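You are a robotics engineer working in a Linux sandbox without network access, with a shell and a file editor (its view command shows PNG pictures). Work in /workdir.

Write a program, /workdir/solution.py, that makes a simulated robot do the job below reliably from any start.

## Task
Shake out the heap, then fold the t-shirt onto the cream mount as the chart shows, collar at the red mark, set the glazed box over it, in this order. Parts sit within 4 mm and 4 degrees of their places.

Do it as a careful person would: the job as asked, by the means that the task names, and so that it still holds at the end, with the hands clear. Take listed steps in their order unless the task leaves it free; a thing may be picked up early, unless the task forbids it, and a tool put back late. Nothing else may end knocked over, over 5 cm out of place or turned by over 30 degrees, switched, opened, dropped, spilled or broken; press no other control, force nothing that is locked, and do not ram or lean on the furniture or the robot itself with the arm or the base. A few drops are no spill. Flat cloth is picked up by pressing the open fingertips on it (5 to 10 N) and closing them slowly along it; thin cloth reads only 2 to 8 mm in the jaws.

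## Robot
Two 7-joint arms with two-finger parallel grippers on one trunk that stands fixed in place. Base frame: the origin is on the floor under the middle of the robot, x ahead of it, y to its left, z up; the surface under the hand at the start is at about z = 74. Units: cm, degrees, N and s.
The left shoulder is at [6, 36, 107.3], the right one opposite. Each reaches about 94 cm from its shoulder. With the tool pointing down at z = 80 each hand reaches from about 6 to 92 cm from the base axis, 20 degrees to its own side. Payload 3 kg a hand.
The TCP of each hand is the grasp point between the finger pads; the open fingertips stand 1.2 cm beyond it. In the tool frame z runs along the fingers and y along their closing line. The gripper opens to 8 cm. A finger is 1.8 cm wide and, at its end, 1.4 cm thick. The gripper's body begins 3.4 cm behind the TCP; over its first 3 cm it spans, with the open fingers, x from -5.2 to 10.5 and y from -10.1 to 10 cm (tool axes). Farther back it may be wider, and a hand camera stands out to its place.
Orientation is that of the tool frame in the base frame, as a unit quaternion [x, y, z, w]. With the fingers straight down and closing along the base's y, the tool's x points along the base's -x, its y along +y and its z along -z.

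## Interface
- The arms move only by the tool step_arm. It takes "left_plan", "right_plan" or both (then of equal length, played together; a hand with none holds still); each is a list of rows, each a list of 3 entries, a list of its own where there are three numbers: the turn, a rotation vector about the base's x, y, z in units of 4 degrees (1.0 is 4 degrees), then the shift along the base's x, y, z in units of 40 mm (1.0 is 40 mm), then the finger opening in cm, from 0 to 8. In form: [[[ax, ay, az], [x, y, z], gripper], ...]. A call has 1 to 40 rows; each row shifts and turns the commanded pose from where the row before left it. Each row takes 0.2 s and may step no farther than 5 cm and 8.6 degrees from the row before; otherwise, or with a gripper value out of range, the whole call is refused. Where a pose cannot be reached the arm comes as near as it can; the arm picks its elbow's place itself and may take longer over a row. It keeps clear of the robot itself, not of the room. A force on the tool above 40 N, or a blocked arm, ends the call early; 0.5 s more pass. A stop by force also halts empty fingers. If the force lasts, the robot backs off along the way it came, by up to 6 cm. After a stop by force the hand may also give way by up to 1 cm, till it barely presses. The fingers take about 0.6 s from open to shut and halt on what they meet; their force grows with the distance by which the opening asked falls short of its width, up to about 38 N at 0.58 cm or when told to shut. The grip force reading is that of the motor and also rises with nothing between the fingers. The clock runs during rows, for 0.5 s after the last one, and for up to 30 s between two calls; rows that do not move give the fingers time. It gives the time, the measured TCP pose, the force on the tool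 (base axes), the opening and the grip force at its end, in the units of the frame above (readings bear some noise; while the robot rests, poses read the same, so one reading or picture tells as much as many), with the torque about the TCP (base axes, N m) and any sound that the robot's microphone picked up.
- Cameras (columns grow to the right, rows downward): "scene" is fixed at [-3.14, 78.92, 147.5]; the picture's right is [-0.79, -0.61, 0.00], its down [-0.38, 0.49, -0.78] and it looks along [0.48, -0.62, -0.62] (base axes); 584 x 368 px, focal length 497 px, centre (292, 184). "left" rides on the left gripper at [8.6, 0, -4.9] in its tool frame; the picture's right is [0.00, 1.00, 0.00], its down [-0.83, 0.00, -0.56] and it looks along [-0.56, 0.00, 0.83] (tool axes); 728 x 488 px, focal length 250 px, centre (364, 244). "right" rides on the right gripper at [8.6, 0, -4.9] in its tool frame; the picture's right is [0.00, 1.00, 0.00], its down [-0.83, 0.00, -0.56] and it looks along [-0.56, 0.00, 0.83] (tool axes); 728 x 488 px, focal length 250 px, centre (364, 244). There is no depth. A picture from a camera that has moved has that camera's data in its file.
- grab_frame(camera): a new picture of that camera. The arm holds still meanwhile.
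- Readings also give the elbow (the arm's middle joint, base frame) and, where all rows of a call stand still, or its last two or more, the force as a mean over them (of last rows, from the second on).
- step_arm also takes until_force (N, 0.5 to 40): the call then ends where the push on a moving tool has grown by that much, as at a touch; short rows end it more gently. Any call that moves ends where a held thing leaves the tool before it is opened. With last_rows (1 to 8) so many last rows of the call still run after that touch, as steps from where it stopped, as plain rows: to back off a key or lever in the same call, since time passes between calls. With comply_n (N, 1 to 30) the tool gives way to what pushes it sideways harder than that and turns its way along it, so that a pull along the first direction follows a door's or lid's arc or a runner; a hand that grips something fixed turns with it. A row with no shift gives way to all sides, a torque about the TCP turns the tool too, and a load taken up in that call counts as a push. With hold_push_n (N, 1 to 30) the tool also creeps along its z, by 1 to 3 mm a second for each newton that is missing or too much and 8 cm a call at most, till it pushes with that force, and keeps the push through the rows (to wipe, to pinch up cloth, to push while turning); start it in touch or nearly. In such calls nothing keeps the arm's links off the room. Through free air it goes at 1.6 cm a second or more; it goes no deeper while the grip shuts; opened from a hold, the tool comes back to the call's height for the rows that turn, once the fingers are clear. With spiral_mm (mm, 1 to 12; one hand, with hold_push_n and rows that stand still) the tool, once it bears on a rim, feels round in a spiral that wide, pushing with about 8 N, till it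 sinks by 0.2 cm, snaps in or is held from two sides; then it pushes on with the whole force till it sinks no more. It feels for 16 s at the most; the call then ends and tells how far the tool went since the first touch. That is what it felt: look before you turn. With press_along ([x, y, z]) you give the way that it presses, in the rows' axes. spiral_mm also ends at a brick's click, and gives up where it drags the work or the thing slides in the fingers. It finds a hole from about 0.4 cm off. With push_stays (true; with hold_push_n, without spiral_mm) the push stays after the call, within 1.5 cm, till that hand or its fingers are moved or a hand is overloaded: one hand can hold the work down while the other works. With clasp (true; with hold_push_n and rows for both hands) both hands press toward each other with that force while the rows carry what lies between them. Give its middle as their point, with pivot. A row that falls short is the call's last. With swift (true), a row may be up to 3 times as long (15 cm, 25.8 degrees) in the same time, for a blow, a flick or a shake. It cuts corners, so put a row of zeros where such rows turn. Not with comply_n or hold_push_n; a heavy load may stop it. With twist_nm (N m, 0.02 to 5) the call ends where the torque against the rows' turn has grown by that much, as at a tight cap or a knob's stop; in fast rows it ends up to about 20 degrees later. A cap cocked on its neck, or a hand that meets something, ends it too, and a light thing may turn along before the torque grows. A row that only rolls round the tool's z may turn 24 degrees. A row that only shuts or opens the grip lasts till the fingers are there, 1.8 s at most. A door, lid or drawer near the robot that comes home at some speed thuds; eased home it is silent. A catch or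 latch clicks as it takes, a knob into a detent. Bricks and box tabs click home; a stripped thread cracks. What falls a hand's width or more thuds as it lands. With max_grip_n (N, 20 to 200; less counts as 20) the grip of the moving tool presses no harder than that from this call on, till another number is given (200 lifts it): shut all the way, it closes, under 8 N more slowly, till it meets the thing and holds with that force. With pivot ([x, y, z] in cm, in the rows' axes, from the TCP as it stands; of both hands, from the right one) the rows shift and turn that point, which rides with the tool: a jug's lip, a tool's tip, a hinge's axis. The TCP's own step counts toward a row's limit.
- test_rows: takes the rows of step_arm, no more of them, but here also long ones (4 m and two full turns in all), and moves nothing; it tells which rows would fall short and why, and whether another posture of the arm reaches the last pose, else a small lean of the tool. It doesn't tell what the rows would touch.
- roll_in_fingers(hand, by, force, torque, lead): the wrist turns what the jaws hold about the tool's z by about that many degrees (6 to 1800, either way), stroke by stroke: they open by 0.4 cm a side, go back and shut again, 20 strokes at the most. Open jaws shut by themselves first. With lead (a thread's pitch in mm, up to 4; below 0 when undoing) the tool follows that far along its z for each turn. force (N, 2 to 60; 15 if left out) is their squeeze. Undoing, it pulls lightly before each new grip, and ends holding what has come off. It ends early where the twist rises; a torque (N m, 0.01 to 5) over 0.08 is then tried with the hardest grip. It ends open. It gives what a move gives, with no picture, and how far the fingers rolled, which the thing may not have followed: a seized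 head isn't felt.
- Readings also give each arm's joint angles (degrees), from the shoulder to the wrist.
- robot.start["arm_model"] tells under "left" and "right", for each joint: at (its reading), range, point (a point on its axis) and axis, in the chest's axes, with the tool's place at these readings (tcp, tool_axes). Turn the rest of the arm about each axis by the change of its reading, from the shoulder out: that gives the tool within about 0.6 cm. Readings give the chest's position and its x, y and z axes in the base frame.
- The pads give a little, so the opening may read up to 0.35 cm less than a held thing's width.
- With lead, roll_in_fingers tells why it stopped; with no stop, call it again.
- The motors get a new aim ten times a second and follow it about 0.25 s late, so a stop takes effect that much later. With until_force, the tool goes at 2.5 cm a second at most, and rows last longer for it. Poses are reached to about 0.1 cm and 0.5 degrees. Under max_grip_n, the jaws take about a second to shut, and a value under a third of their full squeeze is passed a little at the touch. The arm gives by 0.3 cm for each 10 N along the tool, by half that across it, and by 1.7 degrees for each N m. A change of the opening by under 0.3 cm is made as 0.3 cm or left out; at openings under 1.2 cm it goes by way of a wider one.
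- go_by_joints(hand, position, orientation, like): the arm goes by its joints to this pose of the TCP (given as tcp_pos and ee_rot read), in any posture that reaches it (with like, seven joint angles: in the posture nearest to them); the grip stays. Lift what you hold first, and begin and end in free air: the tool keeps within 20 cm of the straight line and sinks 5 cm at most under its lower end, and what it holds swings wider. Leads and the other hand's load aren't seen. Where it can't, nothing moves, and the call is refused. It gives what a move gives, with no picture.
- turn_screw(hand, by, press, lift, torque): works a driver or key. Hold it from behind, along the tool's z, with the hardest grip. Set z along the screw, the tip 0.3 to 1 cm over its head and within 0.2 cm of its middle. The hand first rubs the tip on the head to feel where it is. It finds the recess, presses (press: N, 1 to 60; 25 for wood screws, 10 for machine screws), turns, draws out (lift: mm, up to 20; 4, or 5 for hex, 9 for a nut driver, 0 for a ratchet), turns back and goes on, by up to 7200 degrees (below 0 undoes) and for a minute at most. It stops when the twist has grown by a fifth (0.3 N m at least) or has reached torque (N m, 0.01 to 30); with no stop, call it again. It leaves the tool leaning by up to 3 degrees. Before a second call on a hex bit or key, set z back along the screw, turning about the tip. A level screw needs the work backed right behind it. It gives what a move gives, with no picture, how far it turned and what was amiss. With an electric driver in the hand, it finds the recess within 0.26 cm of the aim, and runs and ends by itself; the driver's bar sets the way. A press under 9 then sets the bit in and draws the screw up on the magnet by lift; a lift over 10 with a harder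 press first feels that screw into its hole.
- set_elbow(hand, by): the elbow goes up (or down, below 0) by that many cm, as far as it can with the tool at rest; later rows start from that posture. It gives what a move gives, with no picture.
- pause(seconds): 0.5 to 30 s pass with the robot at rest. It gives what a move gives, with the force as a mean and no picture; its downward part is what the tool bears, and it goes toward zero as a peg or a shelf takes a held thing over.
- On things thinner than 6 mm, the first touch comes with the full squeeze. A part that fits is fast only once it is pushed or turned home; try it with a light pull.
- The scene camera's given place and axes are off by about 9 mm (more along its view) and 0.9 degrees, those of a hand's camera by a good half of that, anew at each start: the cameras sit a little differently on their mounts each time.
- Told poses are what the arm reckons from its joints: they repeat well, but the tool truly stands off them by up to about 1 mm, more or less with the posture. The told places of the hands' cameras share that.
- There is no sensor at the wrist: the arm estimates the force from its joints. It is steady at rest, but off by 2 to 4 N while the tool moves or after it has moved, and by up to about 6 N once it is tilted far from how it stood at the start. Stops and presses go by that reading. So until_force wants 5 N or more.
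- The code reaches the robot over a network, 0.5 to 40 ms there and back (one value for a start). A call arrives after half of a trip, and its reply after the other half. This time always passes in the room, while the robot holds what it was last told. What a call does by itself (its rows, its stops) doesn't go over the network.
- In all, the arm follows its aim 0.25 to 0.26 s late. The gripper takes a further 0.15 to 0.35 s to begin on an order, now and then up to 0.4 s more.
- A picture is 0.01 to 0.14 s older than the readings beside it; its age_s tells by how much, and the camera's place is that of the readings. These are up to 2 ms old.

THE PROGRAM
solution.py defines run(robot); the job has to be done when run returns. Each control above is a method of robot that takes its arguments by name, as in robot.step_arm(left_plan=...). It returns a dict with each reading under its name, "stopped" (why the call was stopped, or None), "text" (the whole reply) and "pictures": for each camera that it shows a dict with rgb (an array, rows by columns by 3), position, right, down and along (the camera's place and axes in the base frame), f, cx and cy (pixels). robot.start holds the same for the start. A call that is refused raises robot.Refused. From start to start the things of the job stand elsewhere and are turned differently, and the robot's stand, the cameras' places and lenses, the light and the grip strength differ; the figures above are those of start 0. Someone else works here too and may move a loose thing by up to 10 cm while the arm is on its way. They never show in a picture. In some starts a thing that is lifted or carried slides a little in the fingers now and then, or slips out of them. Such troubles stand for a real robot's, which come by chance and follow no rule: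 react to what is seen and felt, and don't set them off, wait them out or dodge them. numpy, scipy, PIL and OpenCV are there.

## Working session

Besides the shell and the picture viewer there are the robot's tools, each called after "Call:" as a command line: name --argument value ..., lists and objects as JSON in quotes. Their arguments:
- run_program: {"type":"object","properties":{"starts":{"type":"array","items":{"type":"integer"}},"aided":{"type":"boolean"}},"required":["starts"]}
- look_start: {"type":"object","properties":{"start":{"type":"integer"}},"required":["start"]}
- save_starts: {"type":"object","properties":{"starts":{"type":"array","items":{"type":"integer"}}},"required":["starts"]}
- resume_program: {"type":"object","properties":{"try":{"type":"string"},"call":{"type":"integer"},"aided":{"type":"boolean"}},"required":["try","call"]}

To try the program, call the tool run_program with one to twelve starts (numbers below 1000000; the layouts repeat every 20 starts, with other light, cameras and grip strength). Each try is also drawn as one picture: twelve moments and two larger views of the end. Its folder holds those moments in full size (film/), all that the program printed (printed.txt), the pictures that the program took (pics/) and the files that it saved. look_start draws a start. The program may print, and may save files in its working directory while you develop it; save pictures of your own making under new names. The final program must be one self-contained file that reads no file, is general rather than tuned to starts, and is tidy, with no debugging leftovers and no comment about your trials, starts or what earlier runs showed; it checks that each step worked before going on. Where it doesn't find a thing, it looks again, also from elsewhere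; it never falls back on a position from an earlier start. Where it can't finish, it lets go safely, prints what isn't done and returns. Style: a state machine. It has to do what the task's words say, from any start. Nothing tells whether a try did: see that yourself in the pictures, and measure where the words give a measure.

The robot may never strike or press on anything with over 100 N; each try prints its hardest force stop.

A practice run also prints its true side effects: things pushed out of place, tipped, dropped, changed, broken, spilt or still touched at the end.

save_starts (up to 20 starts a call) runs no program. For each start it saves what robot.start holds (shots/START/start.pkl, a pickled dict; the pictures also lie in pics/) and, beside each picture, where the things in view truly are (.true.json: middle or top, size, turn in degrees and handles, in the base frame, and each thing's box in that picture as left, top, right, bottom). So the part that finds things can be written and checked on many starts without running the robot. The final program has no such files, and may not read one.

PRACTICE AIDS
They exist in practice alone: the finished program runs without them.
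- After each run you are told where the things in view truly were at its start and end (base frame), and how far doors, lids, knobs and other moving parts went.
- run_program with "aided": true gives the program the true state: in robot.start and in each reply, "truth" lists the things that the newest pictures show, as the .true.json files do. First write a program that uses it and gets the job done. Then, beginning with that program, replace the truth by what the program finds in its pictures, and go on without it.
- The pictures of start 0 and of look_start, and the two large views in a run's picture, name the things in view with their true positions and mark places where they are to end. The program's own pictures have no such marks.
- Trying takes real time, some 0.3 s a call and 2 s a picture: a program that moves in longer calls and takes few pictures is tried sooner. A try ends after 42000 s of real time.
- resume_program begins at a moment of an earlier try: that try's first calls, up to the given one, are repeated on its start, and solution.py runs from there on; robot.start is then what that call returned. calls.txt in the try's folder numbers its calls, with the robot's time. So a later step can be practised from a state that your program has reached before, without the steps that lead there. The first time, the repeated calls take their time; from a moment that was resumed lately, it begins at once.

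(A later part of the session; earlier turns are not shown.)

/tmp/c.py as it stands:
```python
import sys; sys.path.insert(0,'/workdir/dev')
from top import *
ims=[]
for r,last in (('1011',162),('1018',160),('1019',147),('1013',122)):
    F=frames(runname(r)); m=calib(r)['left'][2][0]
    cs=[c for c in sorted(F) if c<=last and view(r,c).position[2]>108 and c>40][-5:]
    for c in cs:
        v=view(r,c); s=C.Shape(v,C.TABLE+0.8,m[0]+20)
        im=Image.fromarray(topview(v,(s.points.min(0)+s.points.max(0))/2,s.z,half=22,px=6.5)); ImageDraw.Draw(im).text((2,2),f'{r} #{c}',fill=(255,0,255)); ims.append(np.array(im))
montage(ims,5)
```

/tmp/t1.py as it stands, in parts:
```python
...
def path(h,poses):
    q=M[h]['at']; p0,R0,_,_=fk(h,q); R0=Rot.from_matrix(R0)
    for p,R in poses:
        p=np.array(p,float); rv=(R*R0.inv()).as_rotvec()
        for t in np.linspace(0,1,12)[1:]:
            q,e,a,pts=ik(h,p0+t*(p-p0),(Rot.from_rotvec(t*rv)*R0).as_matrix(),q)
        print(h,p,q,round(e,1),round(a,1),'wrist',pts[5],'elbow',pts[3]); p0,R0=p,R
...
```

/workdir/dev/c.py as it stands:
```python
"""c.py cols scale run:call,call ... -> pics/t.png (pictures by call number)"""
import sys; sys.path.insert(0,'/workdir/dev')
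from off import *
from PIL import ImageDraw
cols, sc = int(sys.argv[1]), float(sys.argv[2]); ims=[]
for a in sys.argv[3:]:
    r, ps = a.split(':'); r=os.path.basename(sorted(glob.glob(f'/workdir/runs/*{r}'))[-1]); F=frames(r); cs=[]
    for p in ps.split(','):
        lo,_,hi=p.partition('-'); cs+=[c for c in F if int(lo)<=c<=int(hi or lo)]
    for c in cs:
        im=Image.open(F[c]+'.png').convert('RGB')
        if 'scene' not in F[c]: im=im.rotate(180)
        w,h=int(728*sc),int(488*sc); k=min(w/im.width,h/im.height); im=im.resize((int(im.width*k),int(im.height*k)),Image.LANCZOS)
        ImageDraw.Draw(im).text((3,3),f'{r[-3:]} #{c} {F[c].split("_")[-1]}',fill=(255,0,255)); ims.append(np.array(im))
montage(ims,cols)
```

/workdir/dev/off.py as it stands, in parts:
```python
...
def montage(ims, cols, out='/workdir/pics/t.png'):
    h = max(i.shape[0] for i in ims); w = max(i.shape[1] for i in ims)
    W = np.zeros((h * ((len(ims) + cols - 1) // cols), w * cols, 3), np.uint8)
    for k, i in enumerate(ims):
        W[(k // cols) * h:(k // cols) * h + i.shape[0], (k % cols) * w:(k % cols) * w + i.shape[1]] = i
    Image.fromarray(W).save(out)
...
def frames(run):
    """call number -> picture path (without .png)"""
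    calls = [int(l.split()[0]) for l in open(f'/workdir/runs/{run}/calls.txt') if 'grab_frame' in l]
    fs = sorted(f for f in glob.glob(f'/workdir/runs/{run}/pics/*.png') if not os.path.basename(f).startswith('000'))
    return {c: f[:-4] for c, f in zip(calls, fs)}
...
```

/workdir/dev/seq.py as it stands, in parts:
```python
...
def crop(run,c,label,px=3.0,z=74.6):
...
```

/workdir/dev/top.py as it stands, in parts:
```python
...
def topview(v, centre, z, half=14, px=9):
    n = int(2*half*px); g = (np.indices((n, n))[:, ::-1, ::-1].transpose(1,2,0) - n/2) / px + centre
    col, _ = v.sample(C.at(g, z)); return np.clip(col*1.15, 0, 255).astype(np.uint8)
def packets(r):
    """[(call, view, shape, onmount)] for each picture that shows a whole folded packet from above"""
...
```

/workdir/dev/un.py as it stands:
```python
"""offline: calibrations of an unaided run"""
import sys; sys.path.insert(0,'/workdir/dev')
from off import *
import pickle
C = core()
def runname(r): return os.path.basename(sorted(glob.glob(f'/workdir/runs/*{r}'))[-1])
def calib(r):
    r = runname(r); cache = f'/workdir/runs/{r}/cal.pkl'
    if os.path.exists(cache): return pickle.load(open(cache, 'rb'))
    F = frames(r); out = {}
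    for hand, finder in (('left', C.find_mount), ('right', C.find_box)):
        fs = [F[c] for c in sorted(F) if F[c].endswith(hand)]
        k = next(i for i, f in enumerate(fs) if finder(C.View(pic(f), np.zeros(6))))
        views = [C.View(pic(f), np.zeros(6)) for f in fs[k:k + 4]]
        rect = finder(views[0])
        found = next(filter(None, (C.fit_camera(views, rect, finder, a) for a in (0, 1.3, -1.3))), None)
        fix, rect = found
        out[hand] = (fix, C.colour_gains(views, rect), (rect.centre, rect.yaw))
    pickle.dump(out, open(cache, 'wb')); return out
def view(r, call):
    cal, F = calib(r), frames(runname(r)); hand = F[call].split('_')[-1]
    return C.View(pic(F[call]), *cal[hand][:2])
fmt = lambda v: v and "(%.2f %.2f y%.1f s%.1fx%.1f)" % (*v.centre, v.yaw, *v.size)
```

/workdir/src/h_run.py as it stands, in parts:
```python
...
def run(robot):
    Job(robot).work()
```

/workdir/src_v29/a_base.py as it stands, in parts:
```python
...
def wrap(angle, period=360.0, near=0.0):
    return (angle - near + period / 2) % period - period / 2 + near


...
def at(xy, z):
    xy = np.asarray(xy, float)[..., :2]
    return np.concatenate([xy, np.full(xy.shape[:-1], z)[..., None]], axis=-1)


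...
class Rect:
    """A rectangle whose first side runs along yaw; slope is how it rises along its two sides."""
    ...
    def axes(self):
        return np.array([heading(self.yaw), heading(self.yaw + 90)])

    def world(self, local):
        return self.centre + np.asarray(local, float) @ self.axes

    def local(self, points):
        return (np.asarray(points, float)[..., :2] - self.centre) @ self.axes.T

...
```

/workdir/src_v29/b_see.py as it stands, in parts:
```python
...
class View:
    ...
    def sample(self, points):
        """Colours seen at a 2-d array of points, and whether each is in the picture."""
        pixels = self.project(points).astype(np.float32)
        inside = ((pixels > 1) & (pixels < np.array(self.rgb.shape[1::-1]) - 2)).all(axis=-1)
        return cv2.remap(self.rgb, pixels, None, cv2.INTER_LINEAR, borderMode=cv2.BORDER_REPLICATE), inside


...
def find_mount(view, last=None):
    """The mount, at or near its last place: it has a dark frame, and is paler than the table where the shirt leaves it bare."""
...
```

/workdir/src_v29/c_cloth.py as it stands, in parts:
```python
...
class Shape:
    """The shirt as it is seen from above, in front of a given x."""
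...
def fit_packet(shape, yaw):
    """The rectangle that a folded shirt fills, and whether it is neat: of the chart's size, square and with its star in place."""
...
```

```bash
cd /workdir; ls runs/032_start1075/pics | head -8; ls runs/032_start1075/film; ls dev; cat dev/off.py; cat dev/top.py; cat dev/mk.sh; cat dev/exp_f.py
```

```text
000_left.json
000_left.png
000_right.json
000_right.png
000_scene.json
000_scene.png
003_left.json
003_left.png
00_0s.png
01_21s.png
02_45s.png
03_72s.png
04_102s.png
05_122s.png
06_159s.png
07_191s.png
08_239s.png
09_299s.png
10_358s.png
11_438s.png
base.py
c.py
ch.py
chk.py
el.py
ev.py
ev2.py
exp1.py
exp_b2.py
exp_box.py
exp_c.py
exp_d.py
exp_dry.py
exp_e.py
exp_f.py
exp_k.py
exp_m.py
exp_t.py
fseq.py
ft.py
ft2.py
gaps.py
gl2.py
glass.py
heap.py
hooks.py
kin.py
lg.py
m.py
mflat.py
mk.sh
mock.py
off.py
pick.py
pk.py
rim.py
see.py
seq.py
shift.py
st.py
strk.py
surveys.pkl
sv2.pkl
top.py
un.py
wid.py
z.py
z2.py
"""offline helpers"""
import sys, json, glob, os, time
import numpy as np, cv2
from PIL import Image
def core():
    ns = {'__name__': 'core'}
    import types
    m = types.ModuleType('core'); sys.modules['core'] = m
    exec(compile(''.join(open(f).read() for f in sorted(glob.glob('/workdir/src/*.py'))), 'core', 'exec'), m.__dict__)
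    return m
def pic(path):
    if not path.startswith('/'): path = '/workdir/runs/' + path
    d = json.load(open(path.replace('.png', '') + '.json'))
    d = {k: np.array(v) if isinstance(v, list) else v for k, v in d.items()}
    d['rgb'] = np.array(Image.open(path.replace('.png', '') + '.png').convert('RGB'))
    return d
def truth(s):
    T = {}
    for c in ('scene', 'left', 'right'):
        for t in json.load(open(f'/workdir/shots/{s % 20}/pics/000_{c}.true.json'))['things']: T[t['name']] = t
    T.setdefault('cream mount', {'name': 'cream mount', 'centre': [round(T['baby t-shirt']['centre'][0] / 5) * 5 - 1, round(T['baby t-shirt']['centre'][1] / 5) * 5 + 33.5, 75.0], 'yaw': -90.0})
    return T
def montage(ims, cols, out='/workdir/pics/t.png'):
    h = max(i.shape[0] for i in ims); w = max(i.shape[1] for i in ims)
    W = np.zeros((h * ((len(ims) + cols - 1) // cols), w * cols, 3), np.uint8)
    for k, i in enumerate(ims):
        W[(k // cols) * h:(k // cols) * h + i.shape[0], (k % cols) * w:(k % cols) * w + i.shape[1]] = i
    Image.fromarray(W).save(out)
import re
def frames(run):
    """call number -> picture path (without .png)"""
    calls = [int(l.split()[0]) for l in open(f'/workdir/runs/{run}/calls.txt') if 'grab_frame' in l]
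    fs = sorted(f for f in glob.glob(f'/workdir/runs/{run}/pics/*.png') if not os.path.basename(f).startswith('000'))
    return {c: f[:-4] for c, f in zip(calls, fs)}
def logtruth(run, call):
    for l in open(f'/workdir/runs/{run}/log.txt'):
        if l.startswith(f'{call} frame'):
            return eval(l.split(' ', 3)[3])
def shirt(run, call):
    return next((t for t in logtruth(run, call) or [] if 'own_corners' in t), None)
def states(run):
    """[(state, first call, last call, trouble)]"""
    out, n = [], 0
    for l in open(f'/workdir/runs/{run}/log.txt'):
        m = re.match(r'(\d+) ', l)
        if m:
            n = int(m.group(1))
            if out: out[-1][2] = n
        elif l.startswith('STATE'): out.append([l.split()[1], n + 1, n, ''])
        elif l.startswith('TROUBLE'): out[-1][3] = l[8:40]
    return out
"""top views of packets: top.py run start ..."""
import sys; sys.path.insert(0,'/workdir/dev')
from un import *
from PIL import ImageDraw
def topview(v, centre, z, half=14, px=9):
    n = int(2*half*px); g = (np.indices((n, n))[:, ::-1, ::-1].transpose(1,2,0) - n/2) / px + centre
    col, _ = v.sample(C.at(g, z)); return np.clip(col*1.15, 0, 255).astype(np.uint8)
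def packets(r):
    """[(call, view, shape, onmount)] for each picture that shows a whole folded packet from above"""
    F = frames(runname(r)); m = calib(r)['left'][2][0]; out = []
    for c in sorted(F):
        if c < 40: continue
        v = view(r, c)
        if v.axes[2, 2] > -0.9 or v.position[2] < 103: continue
        on = F[c].endswith('left') and np.linalg.norm(v.position[:2] - m) < 3
        s = C.Shape(v, C.MOUNT_TOP + 1.5 if on else C.TABLE + 1.5, m[0] + (15 if on else 20))
        if s.whole and 180 < s.area < 340 and s.star > 3 and np.ptp(s.points, axis=0).max() < 28 and (not on or s.centre[1] > m[1] - 8): out.append((c, v, s, on))
    return out
if __name__ == '__main__':
    ims = []
    for r in sys.argv[1:]:
        P = packets(r); m = calib(r)['left'][2][0]
        on = [p for p in P if p[3]]; before = [p for p in P if not p[3] and p[0] < on[0][0]]
        for c, v, s, o in (before[-1], on[0], on[-1]):
            rect, neat = C.fit_packet(s, 0)
            im = Image.fromarray(topview(v, m if o else s.centre, s.z)); d = ImageDraw.Draw(im)
            d.text((2, 2), f'{r} #{c} {rect.size[0]:.1f}x{rect.size[1]:.1f} y{rect.yaw:.0f} {neat} n{len(on)}', fill=(255, 0, 255)); ims.append(np.array(im))
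    montage(ims, 6)
#!/bin/bash
cd /workdir; cat src/*.py dev/hooks.py dev/$1 > solution.py; python3 -m pyflakes solution.py 2>/dev/null; python3 -c "import ast;ast.parse(open('solution.py').read())"; date


import functools
CYCLES = 8
MOST_VISITS.update(set_box=30, clear_box=30)


class Stub:
    def strayed(self, *a):
        return 0


class Dev(Job):
    seated = 0

    def shake_out(self):
        m, a, hc = self.mount.centre, self.arms, self.shape.centre
        self.travel({"left": pose(hc, 90, 0)}, gap=6).line({"left": pose(hc, 77.5, 0)}, step=4).still(["left"], gap=0)
        far = (min(m[0] + 28, 72), m[1] + 8)
        a.line({"left": pose(hc, 112, 0)}).line({"left": pose(m + (0, 5), 112, 0)}).line({"left": pose(far, 108, 0)}).line({"left": pose(far, 87, 0)}).still(["left"], gap=6)
        a.line({"left": pose(m + (10, 0), 108, 0)}).send()
        self.shape = Stub()
        return self.fetch_box

    def centre_shirt(self):
        return self.fetch_box

    def check_box(self):
        nxt = super().check_box()
        m = self.mount.centre
        if nxt:
            print("[chk %.1f %.1f y%.0f t%.0f,%.0f %s]" % (*(self.box.centre - m), self.box.yaw, *np.degrees(self.box.slope), nxt.__name__[:5]), end=" ")
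            return nxt
        self.seated += 1
        print("ok", end=" ")
        return self.clear_box if self.seated < CYCLES else None


def staged(name):
    plain = getattr(Dev, name)

    @functools.wraps(plain)
    def state(self):
        self.robot.log.write("STATE %s\n" % name)
        try:
            nxt = plain(self)
        except Trouble as e:
            print("#%d" % self.robot.calls, end=" ")
            self.robot.log.write("TROUBLE %s %s\n" % (e, hands_line(self.arms)))
            raise Trouble(str(e).replace("(left hand)", "")[:45])
        return nxt
    setattr(Dev, name, state)


for _n in "survey park_box sort_out shake_out centre_shirt fetch_box set_box clear_box check_box".split():
    staged(_n)


def run(robot):
    Dev(Spy(robot)).work()
```

```bash
cd /workdir; ls runs/032_start1079/pics/*.png | wc -l; ls runs/032_start1079/pics/*.png | sed 's/.*\///' | tr '\n' ' '; echo; sed -n 1,12p runs/032_start1079/calls.txt
```

```text
90
000_left.png 000_right.png 000_scene.png 003_left.png 006_left.png 008_left.png 010_left.png 013_right.png 015_right.png 018_right.png 020_right.png 022_right.png 025_right.png 031_right.png 033_right.png 041_right.png 044_right.png 046_left.png 057_right.png 076_right.png 086_right.png 104_right.png 123_right.png 140_right.png 156_right.png 172_right.png 189_right.png 204_right.png 220_right.png 235_right.png 251_right.png 266_right.png 275_right.png 284_right.png 299_right.png 307_right.png 322_right.png 337_right.png 352_right.png 359_left.png 360_right.png 369_right.png 384_right.png 399_right.png 414_right.png 429_right.png 443_right.png 458_right.png 473_right.png 481_right.png 489_right.png 504_right.png 512_right.png 527_right.png 542_right.png 556_right.png 564_right.png 579_right.png 593_right.png 608_right.png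 610_right.png 616_left.png 617_right.png 627_right.png 633_right.png 634_left.png 643_right.png 650_left.png 651_right.png 655_left.png 656_right.png 663_right.png 666_right.png 668_right.png 670_right.png 672_right.png 674_left.png 677_left.png 684_left.png 690_left.png 695_left.png 697_right.png 699_right.png 705_left.png 708_left.png 710_left.png 719_left.png 721_left.png 723_left.png 725_left.png 
1 1.5 s step_arm
2 2.4 s step_arm
3 2.5 s grab_frame
4 5.7 s step_arm
5 5.7 s grab_frame
6 7.7 s step_arm
7 7.7 s grab_frame
8 9.7 s step_arm
9 9.7 s grab_frame
10 10.8 s step_arm
11 10.9 s grab_frame
12 14.1 s step_arm
```

```bash
cd /workdir/dev; python3 c.py 8 0.33 032_start1079:50-620; cat un.py
```

```text
"""offline: calibrations of an unaided run"""
import sys; sys.path.insert(0,'/workdir/dev')
from off import *
import pickle
C = core()
def runname(r): return os.path.basename(sorted(glob.glob(f'/workdir/runs/*{r}'))[-1])
def calib(r):
    r = runname(r); cache = f'/workdir/runs/{r}/cal.pkl'
    if os.path.exists(cache): return pickle.load(open(cache, 'rb'))
    F = frames(r); out = {}
    for hand, finder in (('left', C.find_mount), ('right', C.find_box)):
        fs = [F[c] for c in sorted(F) if F[c].endswith(hand)]
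        k = next(i for i, f in enumerate(fs) if finder(C.View(pic(f), np.zeros(6))))
        views = [C.View(pic(f), np.zeros(6)) for f in fs[k:k + 4]]
        rect = finder(views[0])
        found = next(filter(None, (C.fit_camera(views, rect, finder, a) for a in (0, 1.3, -1.3))), None)
        fix, rect = found
        out[hand] = (fix, C.colour_gains(views, rect), (rect.centre, rect.yaw))
    pickle.dump(out, open(cache, 'wb')); return out
def view(r, call):
    cal, F = calib(r), frames(runname(r)); hand = F[call].split('_')[-1]
    return C.View(pic(F[call]), *cal[hand][:2])
fmt = lambda v: v and "(%.2f %.2f y%.1f s%.1fx%.1f)" % (*v.centre, v.yaw, *v.size)
```

View /workdir/pics/t.png

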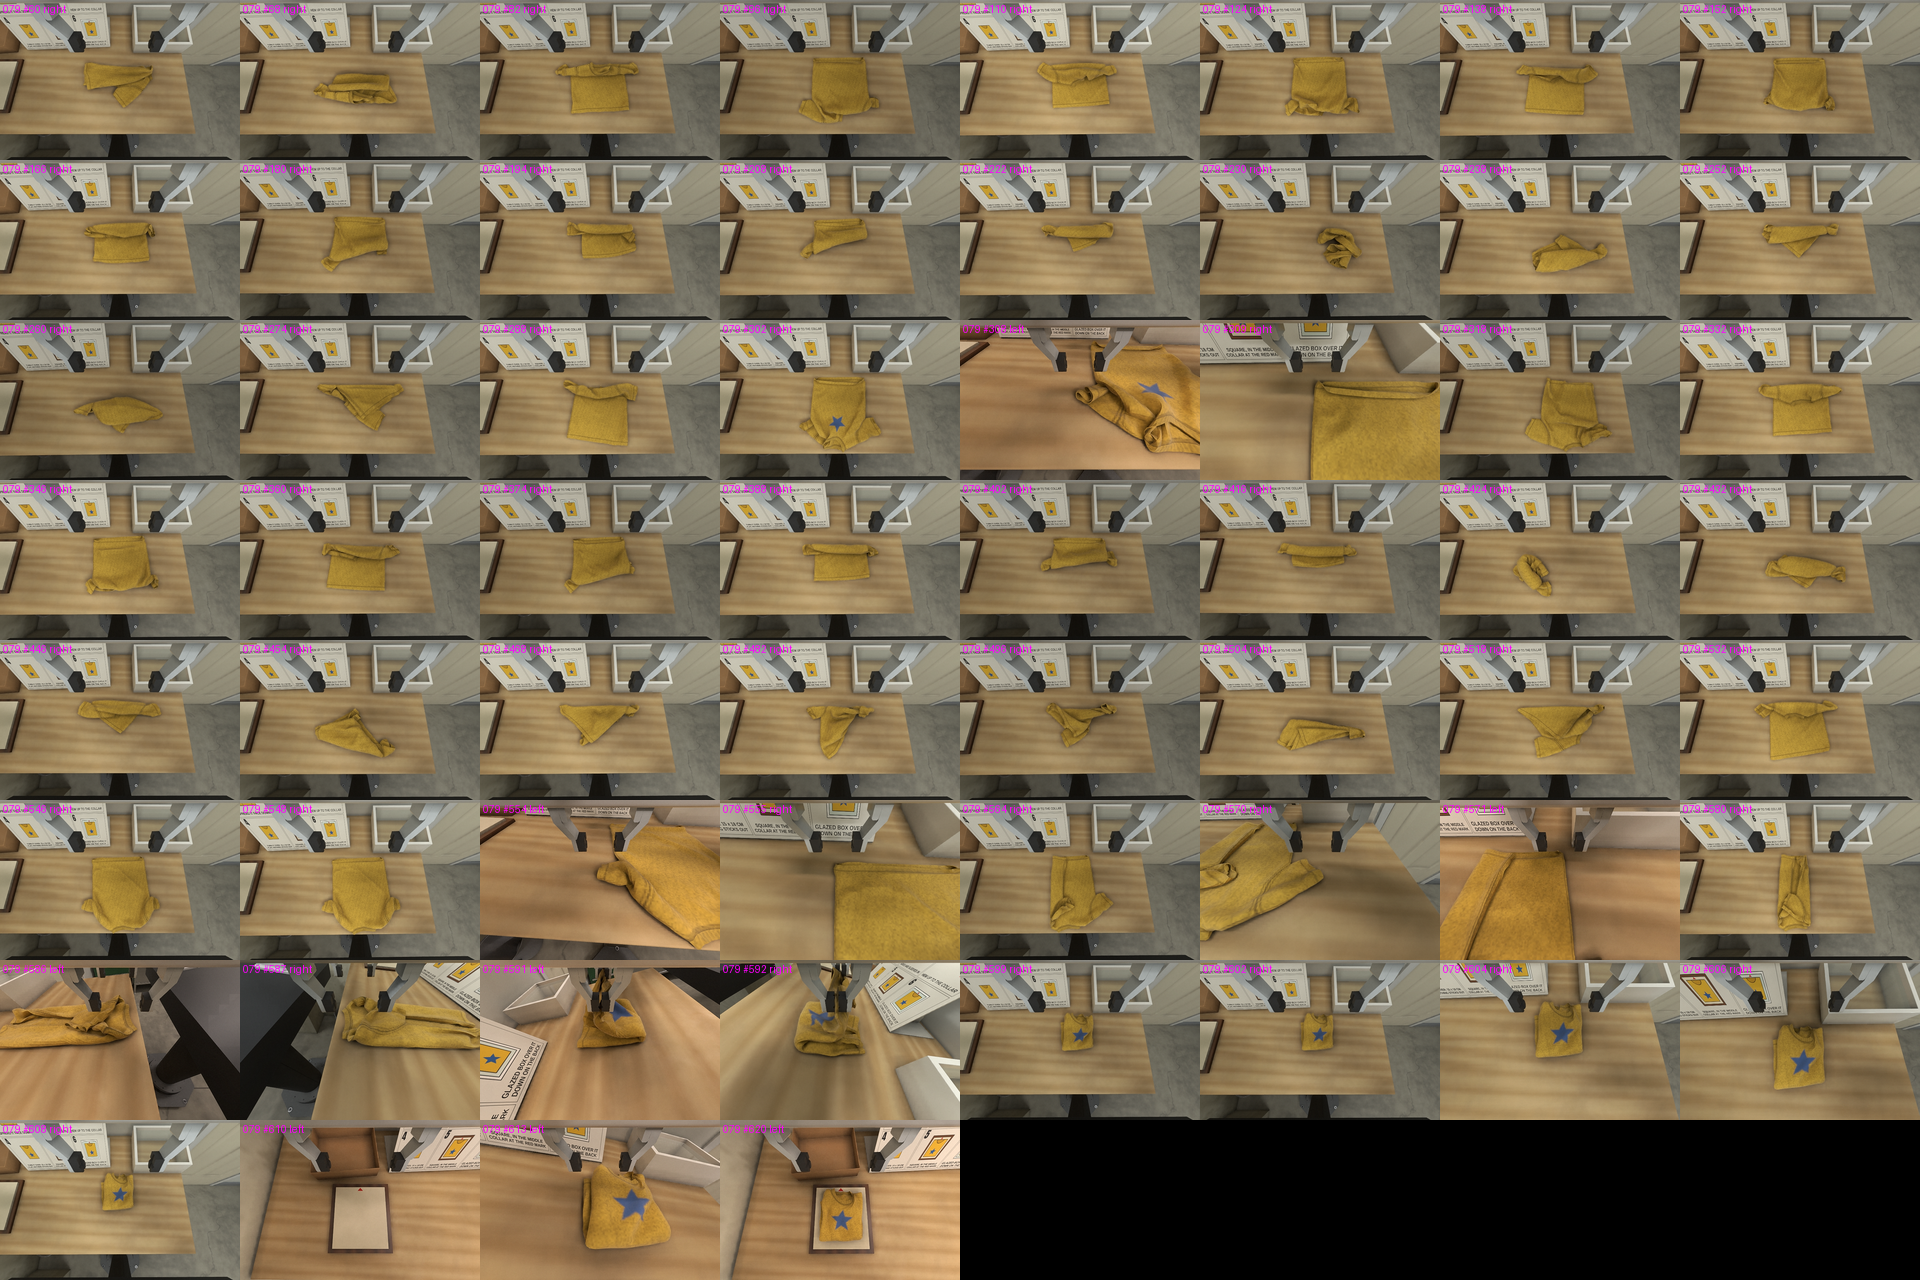

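```bash
cd /workdir/dev; cat > sq.py <<'E'
"""sq.py run ... : overview pictures of the shirt, cropped"""
import sys; sys.path.insert(0,'/workdir/dev')
from un import *
from PIL import ImageDraw
ims=[]; cols=14
for r in sys.argv[1:]:
    F=frames(runname(r)); m=calib(r)['left'][2][0]; n=0
    for c in sorted(F):
        if c<36: continue
        v=view(r,c)
        if abs(v.position[2]-112)>0.7 or v.axes[2,2]>-0.9 or v.position[0]>m[0]: continue
        s=C.Shape(v,74.6,m[0]+16)
        if not s.whole: continue
        px=2.7; N=136; g=(np.indices((N,N))[:,::-1,::-1].transpose(1,2,0)-N/2)/px+s.centre
        im=Image.fromarray(np.clip(v.sample(C.at(g,74.6))[0]*1.15,0,255).astype(np.uint8))
        ImageDraw.Draw(im).text((2,2),f'{r[-4:]} #{c}',fill=(255,255,255)); ims.append(np.array(im)); n+=1
    ims+= [np.zeros((136,136,3),np.uint8)]
montage(ims,cols)
E
python3 sq.py 032_start1077 032_start1074 032_start1078 032_start1072 032_start1076
```

```text
(no output)
```

View /workdir/pics/t.png

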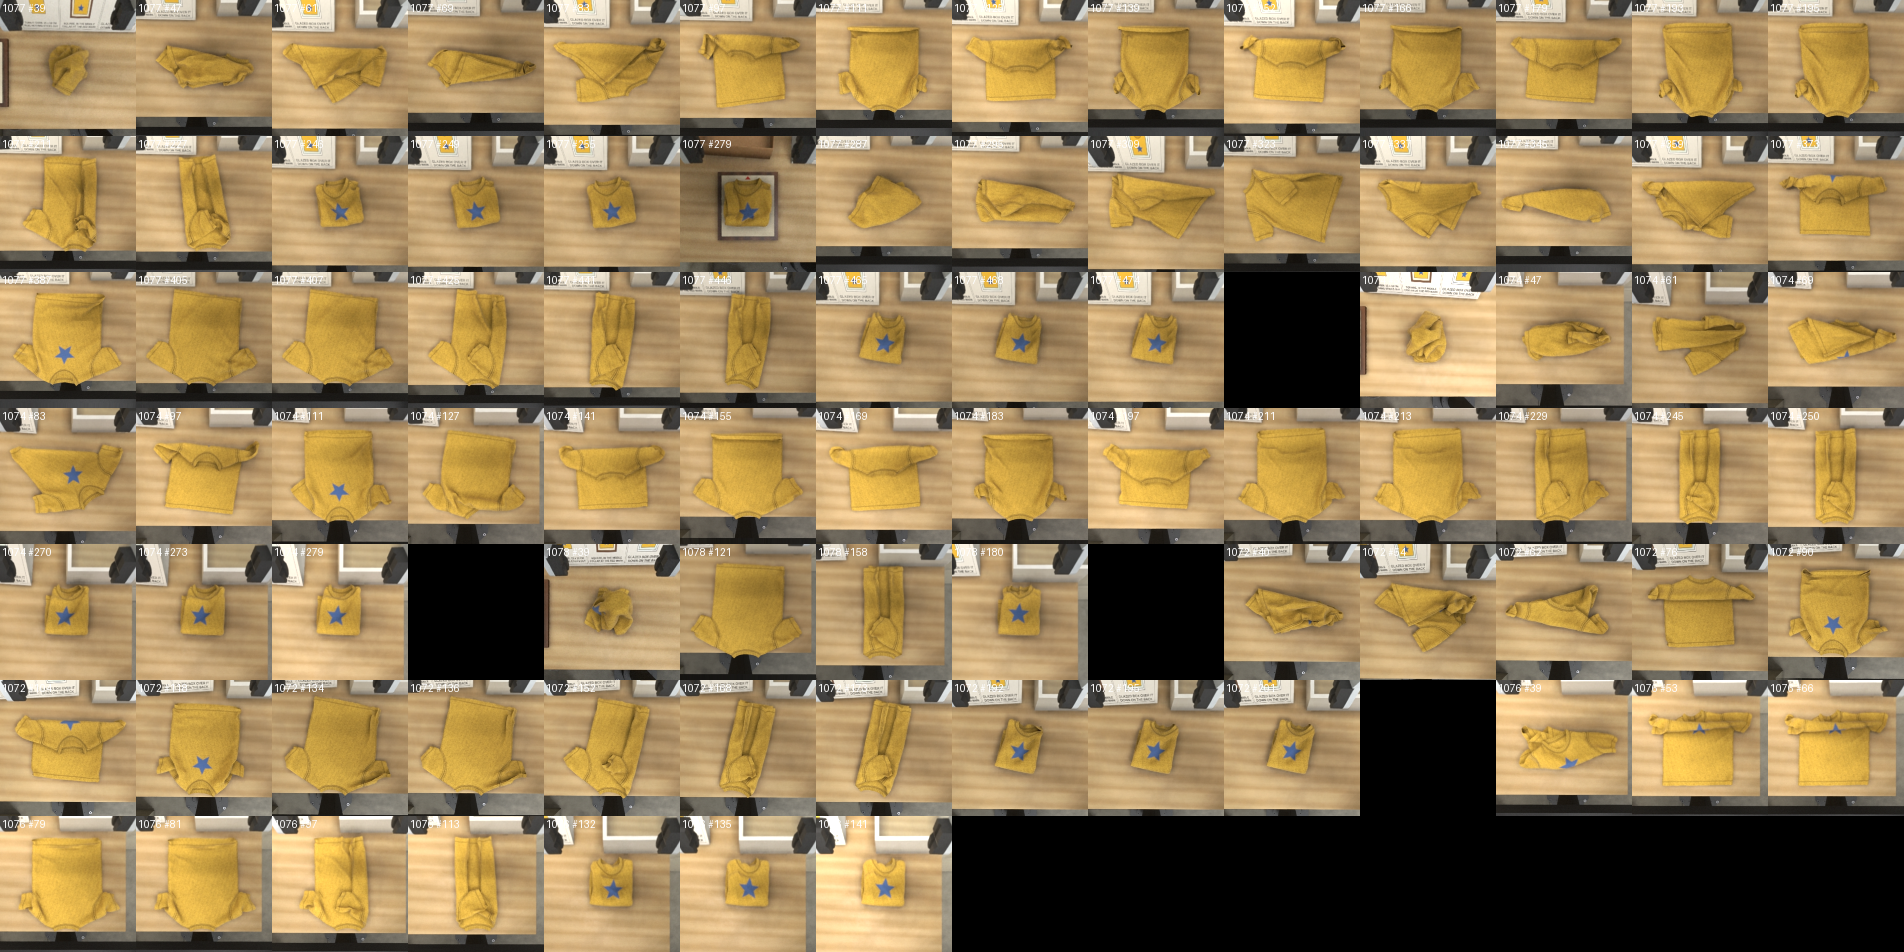

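View /workdir/runs/032_start1075/film.png

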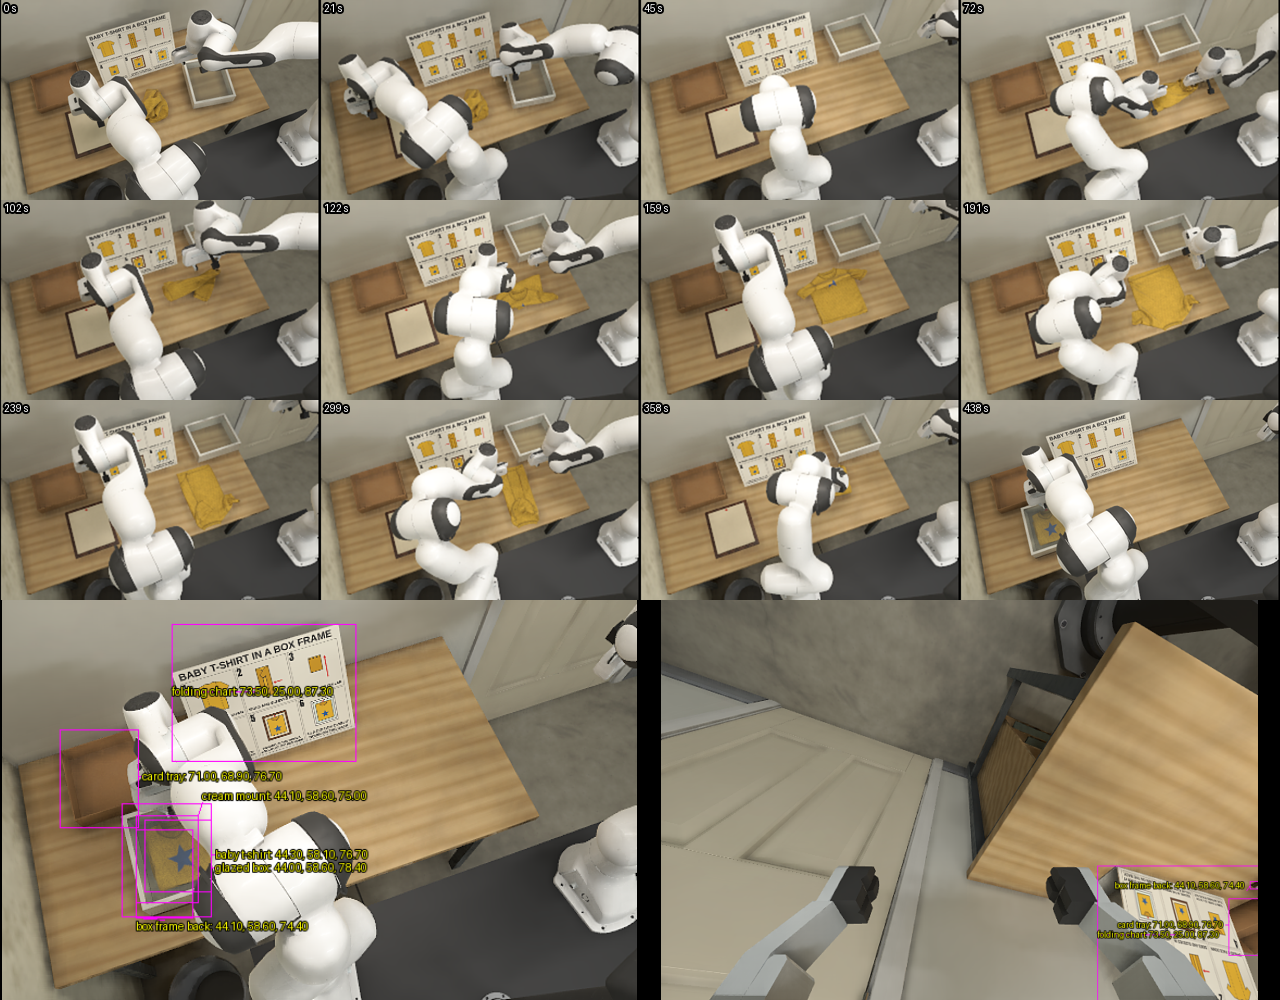

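```bash
cd /workdir/dev; cat > cen.py <<'E'
"""cen.py run...: the shirt on the mount, as centre_shirt saw it"""
import sys; sys.path.insert(0,'/workdir/dev')
from top import *
ims=[]
for r in sys.argv[1:]:
    P=packets(r); m,myaw=calib(r)['left'][2]; last=C.Rect(m,C.wrap(myaw,180),C.MOUNT_SIZE,C.MOUNT_TOP)
    line=r[-4:]
    for c,v,s,o in [p for p in P if p[3]]:
        mt=C.find_mount(v,last) or last
        p,neat=C.fit_packet(s,mt.yaw)
        goal=mt.world([0.6,-0.25*p.local(s.star_centre)[1]]-p.local(s.centre))
        line+=' | #%d off %+.2f %+.2f y%.1f'%(c,*(p.centre-goal),p.yaw-mt.yaw)
    print(line,' area c %+.2f %+.2f rect c %+.2f %+.2f star %+.2f %+.2f'%(*mt.local(s.centre),*mt.local(p.centre),*mt.local(s.star_centre)), 'mount %.2f %.2f'%tuple(mt.centre))
    im=Image.fromarray(topview(v,mt.centre,s.z,13,12)); ImageDraw.Draw(im).text((2,2),r[-4:],fill=(255,255,255)); ims.append(np.array(im))
montage(ims,6)
E
python3 cen.py $(for s in $(seq 1072 1083); do echo 032_start$s; done)
```

```text
1072 | #213 off -0.31 -0.42 y-3.6 | #218 off -0.11 -0.10 y-1.9 | #235 off -0.10 -0.10 y-1.9  area c +0.51 -0.26 rect c +0.88 -0.41 star -0.77 +0.33 mount 49.01 58.56
1073 | #150 off -0.10 -0.20 y-5.1 | #155 off -0.14 -0.38 y-3.7 | #160 off +0.13 +0.07 y0.4 | #170 off +0.13 +0.06 y0.4  area c +0.72 +0.07 rect c +0.81 +0.06 star -2.66 +0.01 mount 54.07 58.45
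1074 | #291 off -0.07 +0.33 y0.1 | #296 off -0.00 +0.14 y0.9 | #306 off +0.01 +0.11 y0.1  area c +0.61 -0.03 rect c +0.84 +0.09 star -1.46 +0.67 mount 49.06 63.51
1075 | #170 off -0.18 +0.18 y-4.5 | #175 off +0.05 -0.30 y2.1 | #185 off +0.04 -0.29 y2.2  area c +0.64 -0.31 rect c +0.78 -0.26 star -1.70 -0.31 mount 44.03 58.49
1076 | #154 off +0.13 -0.20 y0.1 | #164 off +0.13 -0.21 y-0.5 | #194 off +0.13 -0.23 y-0.6 | #199 off -0.09 +0.18 y0.7 | #203 off -0.09 +0.19 y0.7 | #225 off -0.09 +0.19 y0.7  area c +0.51 +0.29 rect c +0.59 +0.32 star -2.07 -0.14 mount 43.90 68.49
1077 | #267 off -0.20 +0.76 y-3.7 | #272 off -0.10 +0.28 y-4.1 | #277 off -0.03 +0.01 y-3.2 | #486 off -0.20 +0.37 y-2.7 | #491 off -0.03 +0.15 y-1.8 | #501 off -0.04 +0.14 y-2.3  area c +0.56 +0.34 rect c +0.84 +0.34 star -1.16 -0.33 mount 44.01 58.53
1078 | #199 off -0.05 +0.11 y-2.6 | #204 off -0.02 -0.09 y0.2 | #214 off -0.03 -0.09 y-0.7 | #243 off +0.12 +0.00 y0.2 | #247 off +0.11 +0.00 y0.2  area c +0.71 -0.06 rect c +0.97 +0.05 star -0.81 +0.30 mount 48.88 63.36
1079 | #620 off -0.14 -0.06 y-3.1 | #625 off -0.12 -0.09 y-3.1 | #630 off -0.04 -0.10 y-1.2 | #640 off -0.03 -0.09 y-1.2  area c +0.57 +0.07 rect c +0.67 +0.03 star -1.47 -0.55 mount 49.08 58.55
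1080 | #176 off -0.25 +0.59 y-1.2 | #181 off +0.02 -0.10 y1.3 | #191 off +0.01 -0.10 y1.3  area c +0.61 -0.20 rect c +0.55 -0.19 star -2.67 +0.15 mount 43.98 58.49
1081 | #200 off -0.55 -0.32 y-0.0 | #205 off -0.08 +0.08 y-0.0 | #215 off -0.06 +0.10 y-0.0  area c +0.54 -0.16 rect c +0.78 -0.25 star -1.70 +0.79 mount 43.97 58.55
1082 | #154 off -0.18 -0.38 y-3.4 | #159 off -0.15 -0.05 y-2.3 | #169 off -0.15 -0.06 y-1.9  area c +0.46 -0.33 rect c +0.67 -0.41 star -1.45 +0.77 mount 48.90 63.62
1083 | #191 off -0.14 +0.18 y-1.1 | #201 off -0.14 +0.16 y-1.5  area c +0.45 -0.02 rect c +0.62 +0.09 star -1.27 +0.87 mount 43.94 58.56
```

```bash
cd /workdir; cat > dev/lab.py <<'E'
import sys, numpy as np, glob
from PIL import Image, ImageDraw
sys.path.insert(0,'/workdir/dev'); from off import montage
ims=[]
for r in sys.argv[1:]:
    im=Image.open(glob.glob(f'/workdir/runs/*{r}/film.png')[-1]).convert('RGB').crop((90,735,440,915)).resize((525,270),Image.LANCZOS)
    ImageDraw.Draw(im).text((2,2),r[-4:],fill=(255,255,255)); ims.append(np.array(im))
montage(ims,3)
E
python3 dev/lab.py $(seq 1072 1083)
```

```text
(no output)
```

View /workdir/pics/t.png

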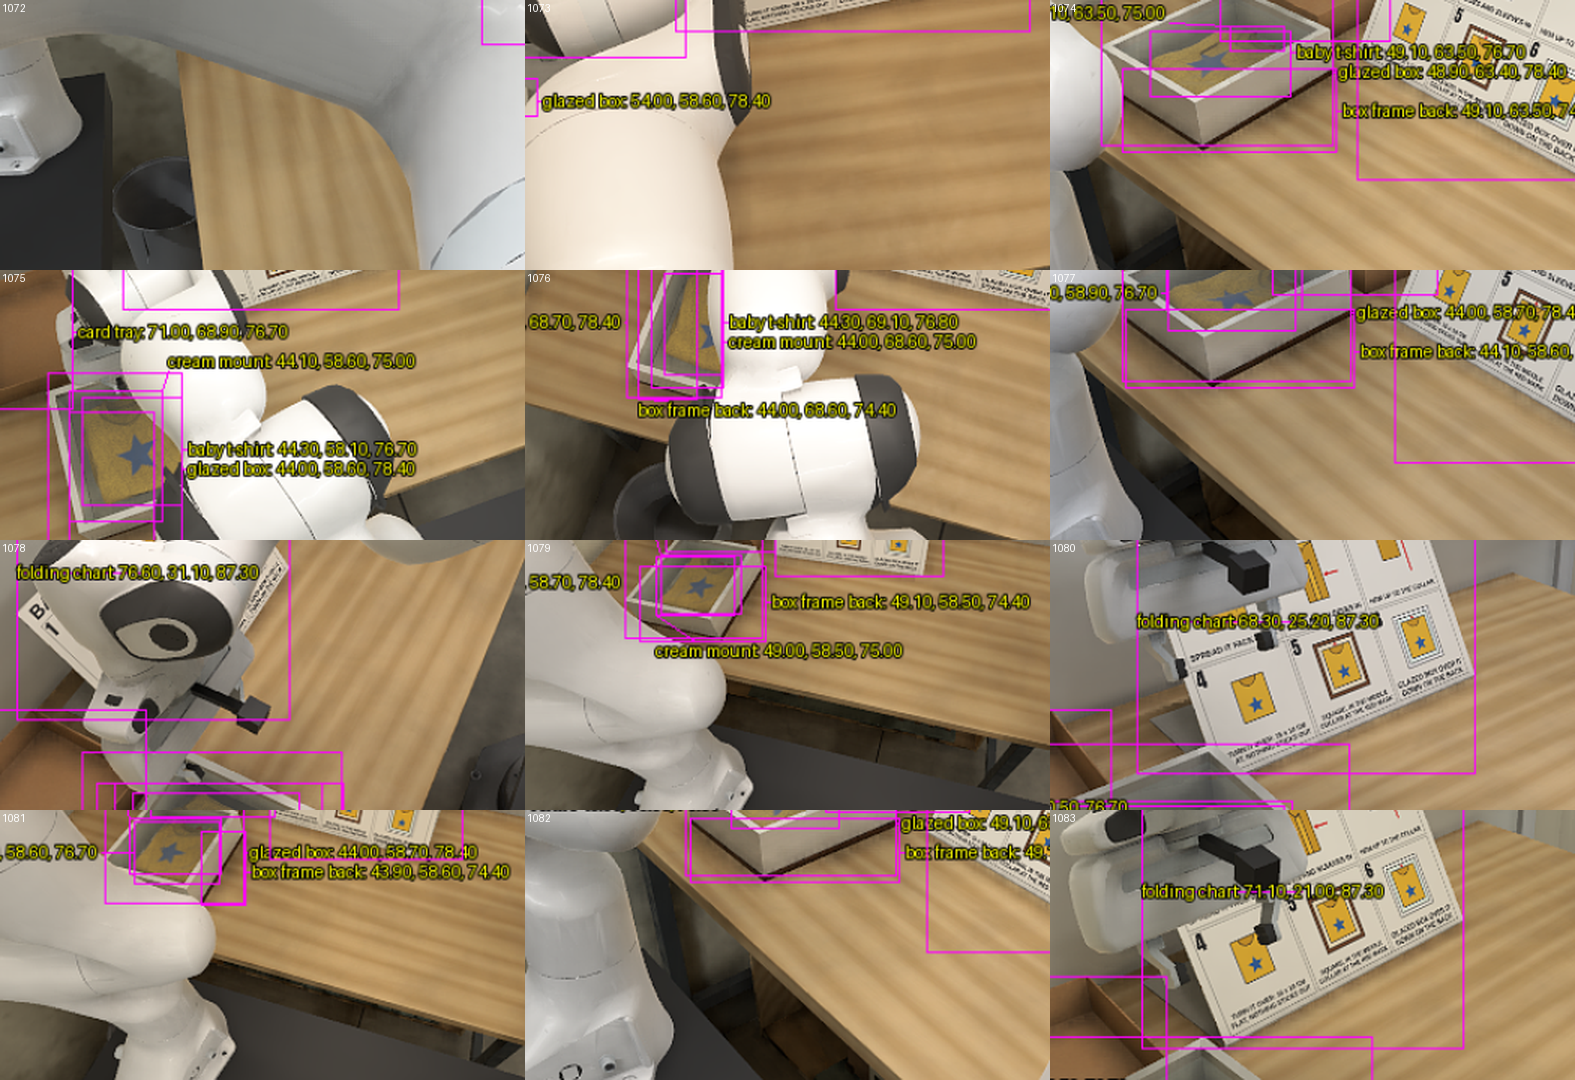

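```bash
cd /workdir; for r in $(ls runs | cut -c1-3 | sort -u); do echo -n "$r:$(ls runs/${r}_*/log.txt 2>/dev/null | wc -l)/$(grep -l 'STATE centre_shirt' runs/${r}_*/log.txt 2>/dev/null | wc -l) "; done; echo; cat dev/hooks.py; grep -m3 'frame' runs/030_start1212/log.txt | cut -c1-900; cat dev/pk.py | head -30
```

```text
002:0/0 003:0/0 004:0/0 005:0/0 006:0/0 007:0/0 008:0/0 009:12/0 010:12/0 011:9/0 012:6/0 013:9/0 014:8/0 015:12/1 016:11/0 017:3/0 018:12/3 019:3/0 020:12/4 021:3/0 022:12/7 023:2/0 024:12/12 025:0/0 026:0/0 027:0/0 028:12/10 029:0/0 030:12/12 031:12/12 032:0/0 moc:0/0 


# ================================================================ development hooks
import os, re, time
START = int(re.search(r"start(\d+)", os.getcwd()).group(1)) if "start" in os.getcwd() else -1
T0 = time.time()
TRUTH = {}


def truth(name):
    return next((t for n, t in TRUTH.items() if name in n), None)


def say(job, *a):
    print("t=%.1f w=%d" % (job.arms.reading["time"], time.time() - T0), *a, flush=True)


def hands_line(arms, hands=HANDS):
    return " | ".join("%s %s F%s g%.2f/%.0f" % (h[0], np.round(arms.pose[h], 1).tolist(), arms.read(h, "contact_force"), arms.read(h, "finger_gap"), arms.read(h, "finger_force")) for h in HANDS if h in hands)


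def eout(r, h):
    w = np.array(r[h + "_tcp_pos"]) - Rot.from_quat(r[h + "_ee_rot"]).apply([0, 0, 20.7]) - SHOULDER[h]
    return SIDE[h] * (np.array(r[h + "_elbow"]) - SHOULDER[h])[:2] @ heading(angle_of(w) + 90)


class Spy:
    def __init__(self, robot):
        self.robot, self.start, self.Refused, self.calls = robot, robot.start, robot.Refused, 0
        self.log = open("log.txt", "w")
        for t in robot.start.get("truth") or []:
            TRUTH[t["name"]] = t

    def __getattr__(self, name):
        def call(**kw):
            self.calls += 1
            r = getattr(self.robot, name)(**kw)
            for t in r.get("truth") or []:
                TRUTH[t["name"]] = t
            if name == "grab_frame":
                self.log.write("%d frame %s %s\n" % (self.calls, kw["camera"], [{k: v for k, v in t.items() if k in ("centre", "yaw", "tilt", "own_corners", "neck", "lies_open", "top_z", "corners")} for t in r.get("truth") or [] if "chart" not in t["name"] and "tray" not in t["name"] and "back" not in t["name"]]))
            elif name == "test_rows":
                self.log.write("%d test %s\n" % (self.calls, r["text"][:300]))
            else:
                notes = [l for l in r["text"].split("\n") if not re.match(r"(time|left_|right_|chest|left joints allow|right joints allow|head pan)", l)]
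                self.log.write("%d t=%.1f w=%d n=%d %s %s %s\n" % (self.calls, r["time"], time.time() - T0, len(kw.get("left_plan") or kw.get("right_plan") or []), [k for k in kw if "plan" not in k], " | ".join("%s %s F%s M%s g%.2f/%.0f J%s E%.0f" % (h[0], r[h + "_tcp_pos"], r[h + "_contact_force"], r[h + "_moment"], r[h + "_finger_gap"], r[h + "_finger_force"], np.round(r[h + "_joint angles"]).astype(int).tolist(), eout(r, h)) for h in HANDS if h + "_plan" in kw or kw.get("hand") == h), notes or ""))
            self.log.flush()
            return r
        return call
3 frame left [{'centre': [50.0, 25.1, 77.1], 'corners': [[44.2, 31.1, 74.7], [40.7, 24.6, 76.2], [58.6, 20.7, 74.7], [57.7, 30.4, 74.2]], 'top_z': 83.1, 'own_corners': [[53.2, 27.3, 74.1], [55.0, 20.4, 74.1], [53.9, 18.9, 74.1], [43.6, 29.9, 74.1]], 'lies_open': 0.21, 'neck': [49.7, 20.8, 77.8]}, {'centre': [48.2, -10.9, 77.5], 'yaw': 93.0, 'tilt': 0}, {'centre': [49.0, 58.5, 75.0], 'yaw': -90.0, 'tilt': 0}]
5 frame left [{'centre': [50.0, 25.1, 77.1], 'corners': [[44.2, 31.1, 74.7], [40.7, 24.6, 76.2], [58.6, 20.7, 74.7], [57.7, 30.4, 74.2]], 'top_z': 83.1, 'own_corners': [[53.2, 27.3, 74.1], [55.0, 20.4, 74.1], [53.9, 18.9, 74.1], [43.6, 29.9, 74.1]], 'lies_open': 0.21, 'neck': [49.7, 20.8, 77.8]}, {'centre': [48.2, -10.9, 77.5], 'yaw': 93.0, 'tilt': 0}, {'centre': [49.0, 58.5, 75.0], 'yaw': -90.0, 'tilt': 0}]
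7 frame left [{'centre': [50.0, 25.1, 77.1], 'corners': [[44.2, 31.1, 74.7], [40.7, 24.6, 76.2], [58.6, 20.7, 74.7], [57.7, 30.4, 74.2]], 'top_z': 83.1, 'own_corners': [[53.2, 27.3, 74.1], [55.0, 20.4, 74.1], [53.9, 18.9, 74.1], [43.6, 29.9, 74.1]], 'lies_open': 0.21, 'neck': [49.7, 20.8, 77.8]}, {'centre': [48.2, -10.9, 77.5], 'yaw': 93.0, 'tilt': 0}, {'centre': [49.0, 58.5, 75.0], 'yaw': -90.0, 'tilt': 0}]
"""pk.py RUN:call ... : top-down crops of packets with the fitted rectangle"""
import sys; sys.path.insert(0,'/workdir/dev')
from off import *
C=core(); px=float(os.environ.get('PX',10)); ims=[]; W=float(os.environ.get('W',26))
for a in sys.argv[1:]:
    r,cs=a.split(':'); r=os.path.basename(sorted(glob.glob(f'/workdir/runs/*{r}'))[-1]); F=frames(r)
    for c in map(int,cs.split(',')):
        t=shirt(r,c); z=75.2 if t['centre'][1]<40 else 76.7
        v=C.View(pic(F[c]),np.zeros(6)); x1,y1=t['centre'][0]+W/2,t['centre'][1]+W/2
        g=np.moveaxis(np.indices((int(W*px),int(W*px))),0,-1)/px; P=np.array([x1,y1])-g
        v.rgb=pic(F[c])['rgb'].astype(np.float32)
        col,ins=v.sample(C.at(P,z)); im=np.ascontiguousarray((col*ins[...,None]*1.15).clip(0,255).astype(np.uint8))
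        for p,k in zip(t['own_corners']+[t['neck']],[(255,0,0),(255,0,0),(0,0,255),(0,0,255),(0,255,0)]):
            cv2.circle(im,(int((y1-p[1])*px),int((x1-p[0])*px)),3,k,-1)
        cv2.putText(im,f'{r[-3:]} #{c} top {t["top_z"]}',(2,12),0,0.42,(255,255,255)); ims.append(im)
montage(ims,int(os.environ.get('COLS',5)))
```

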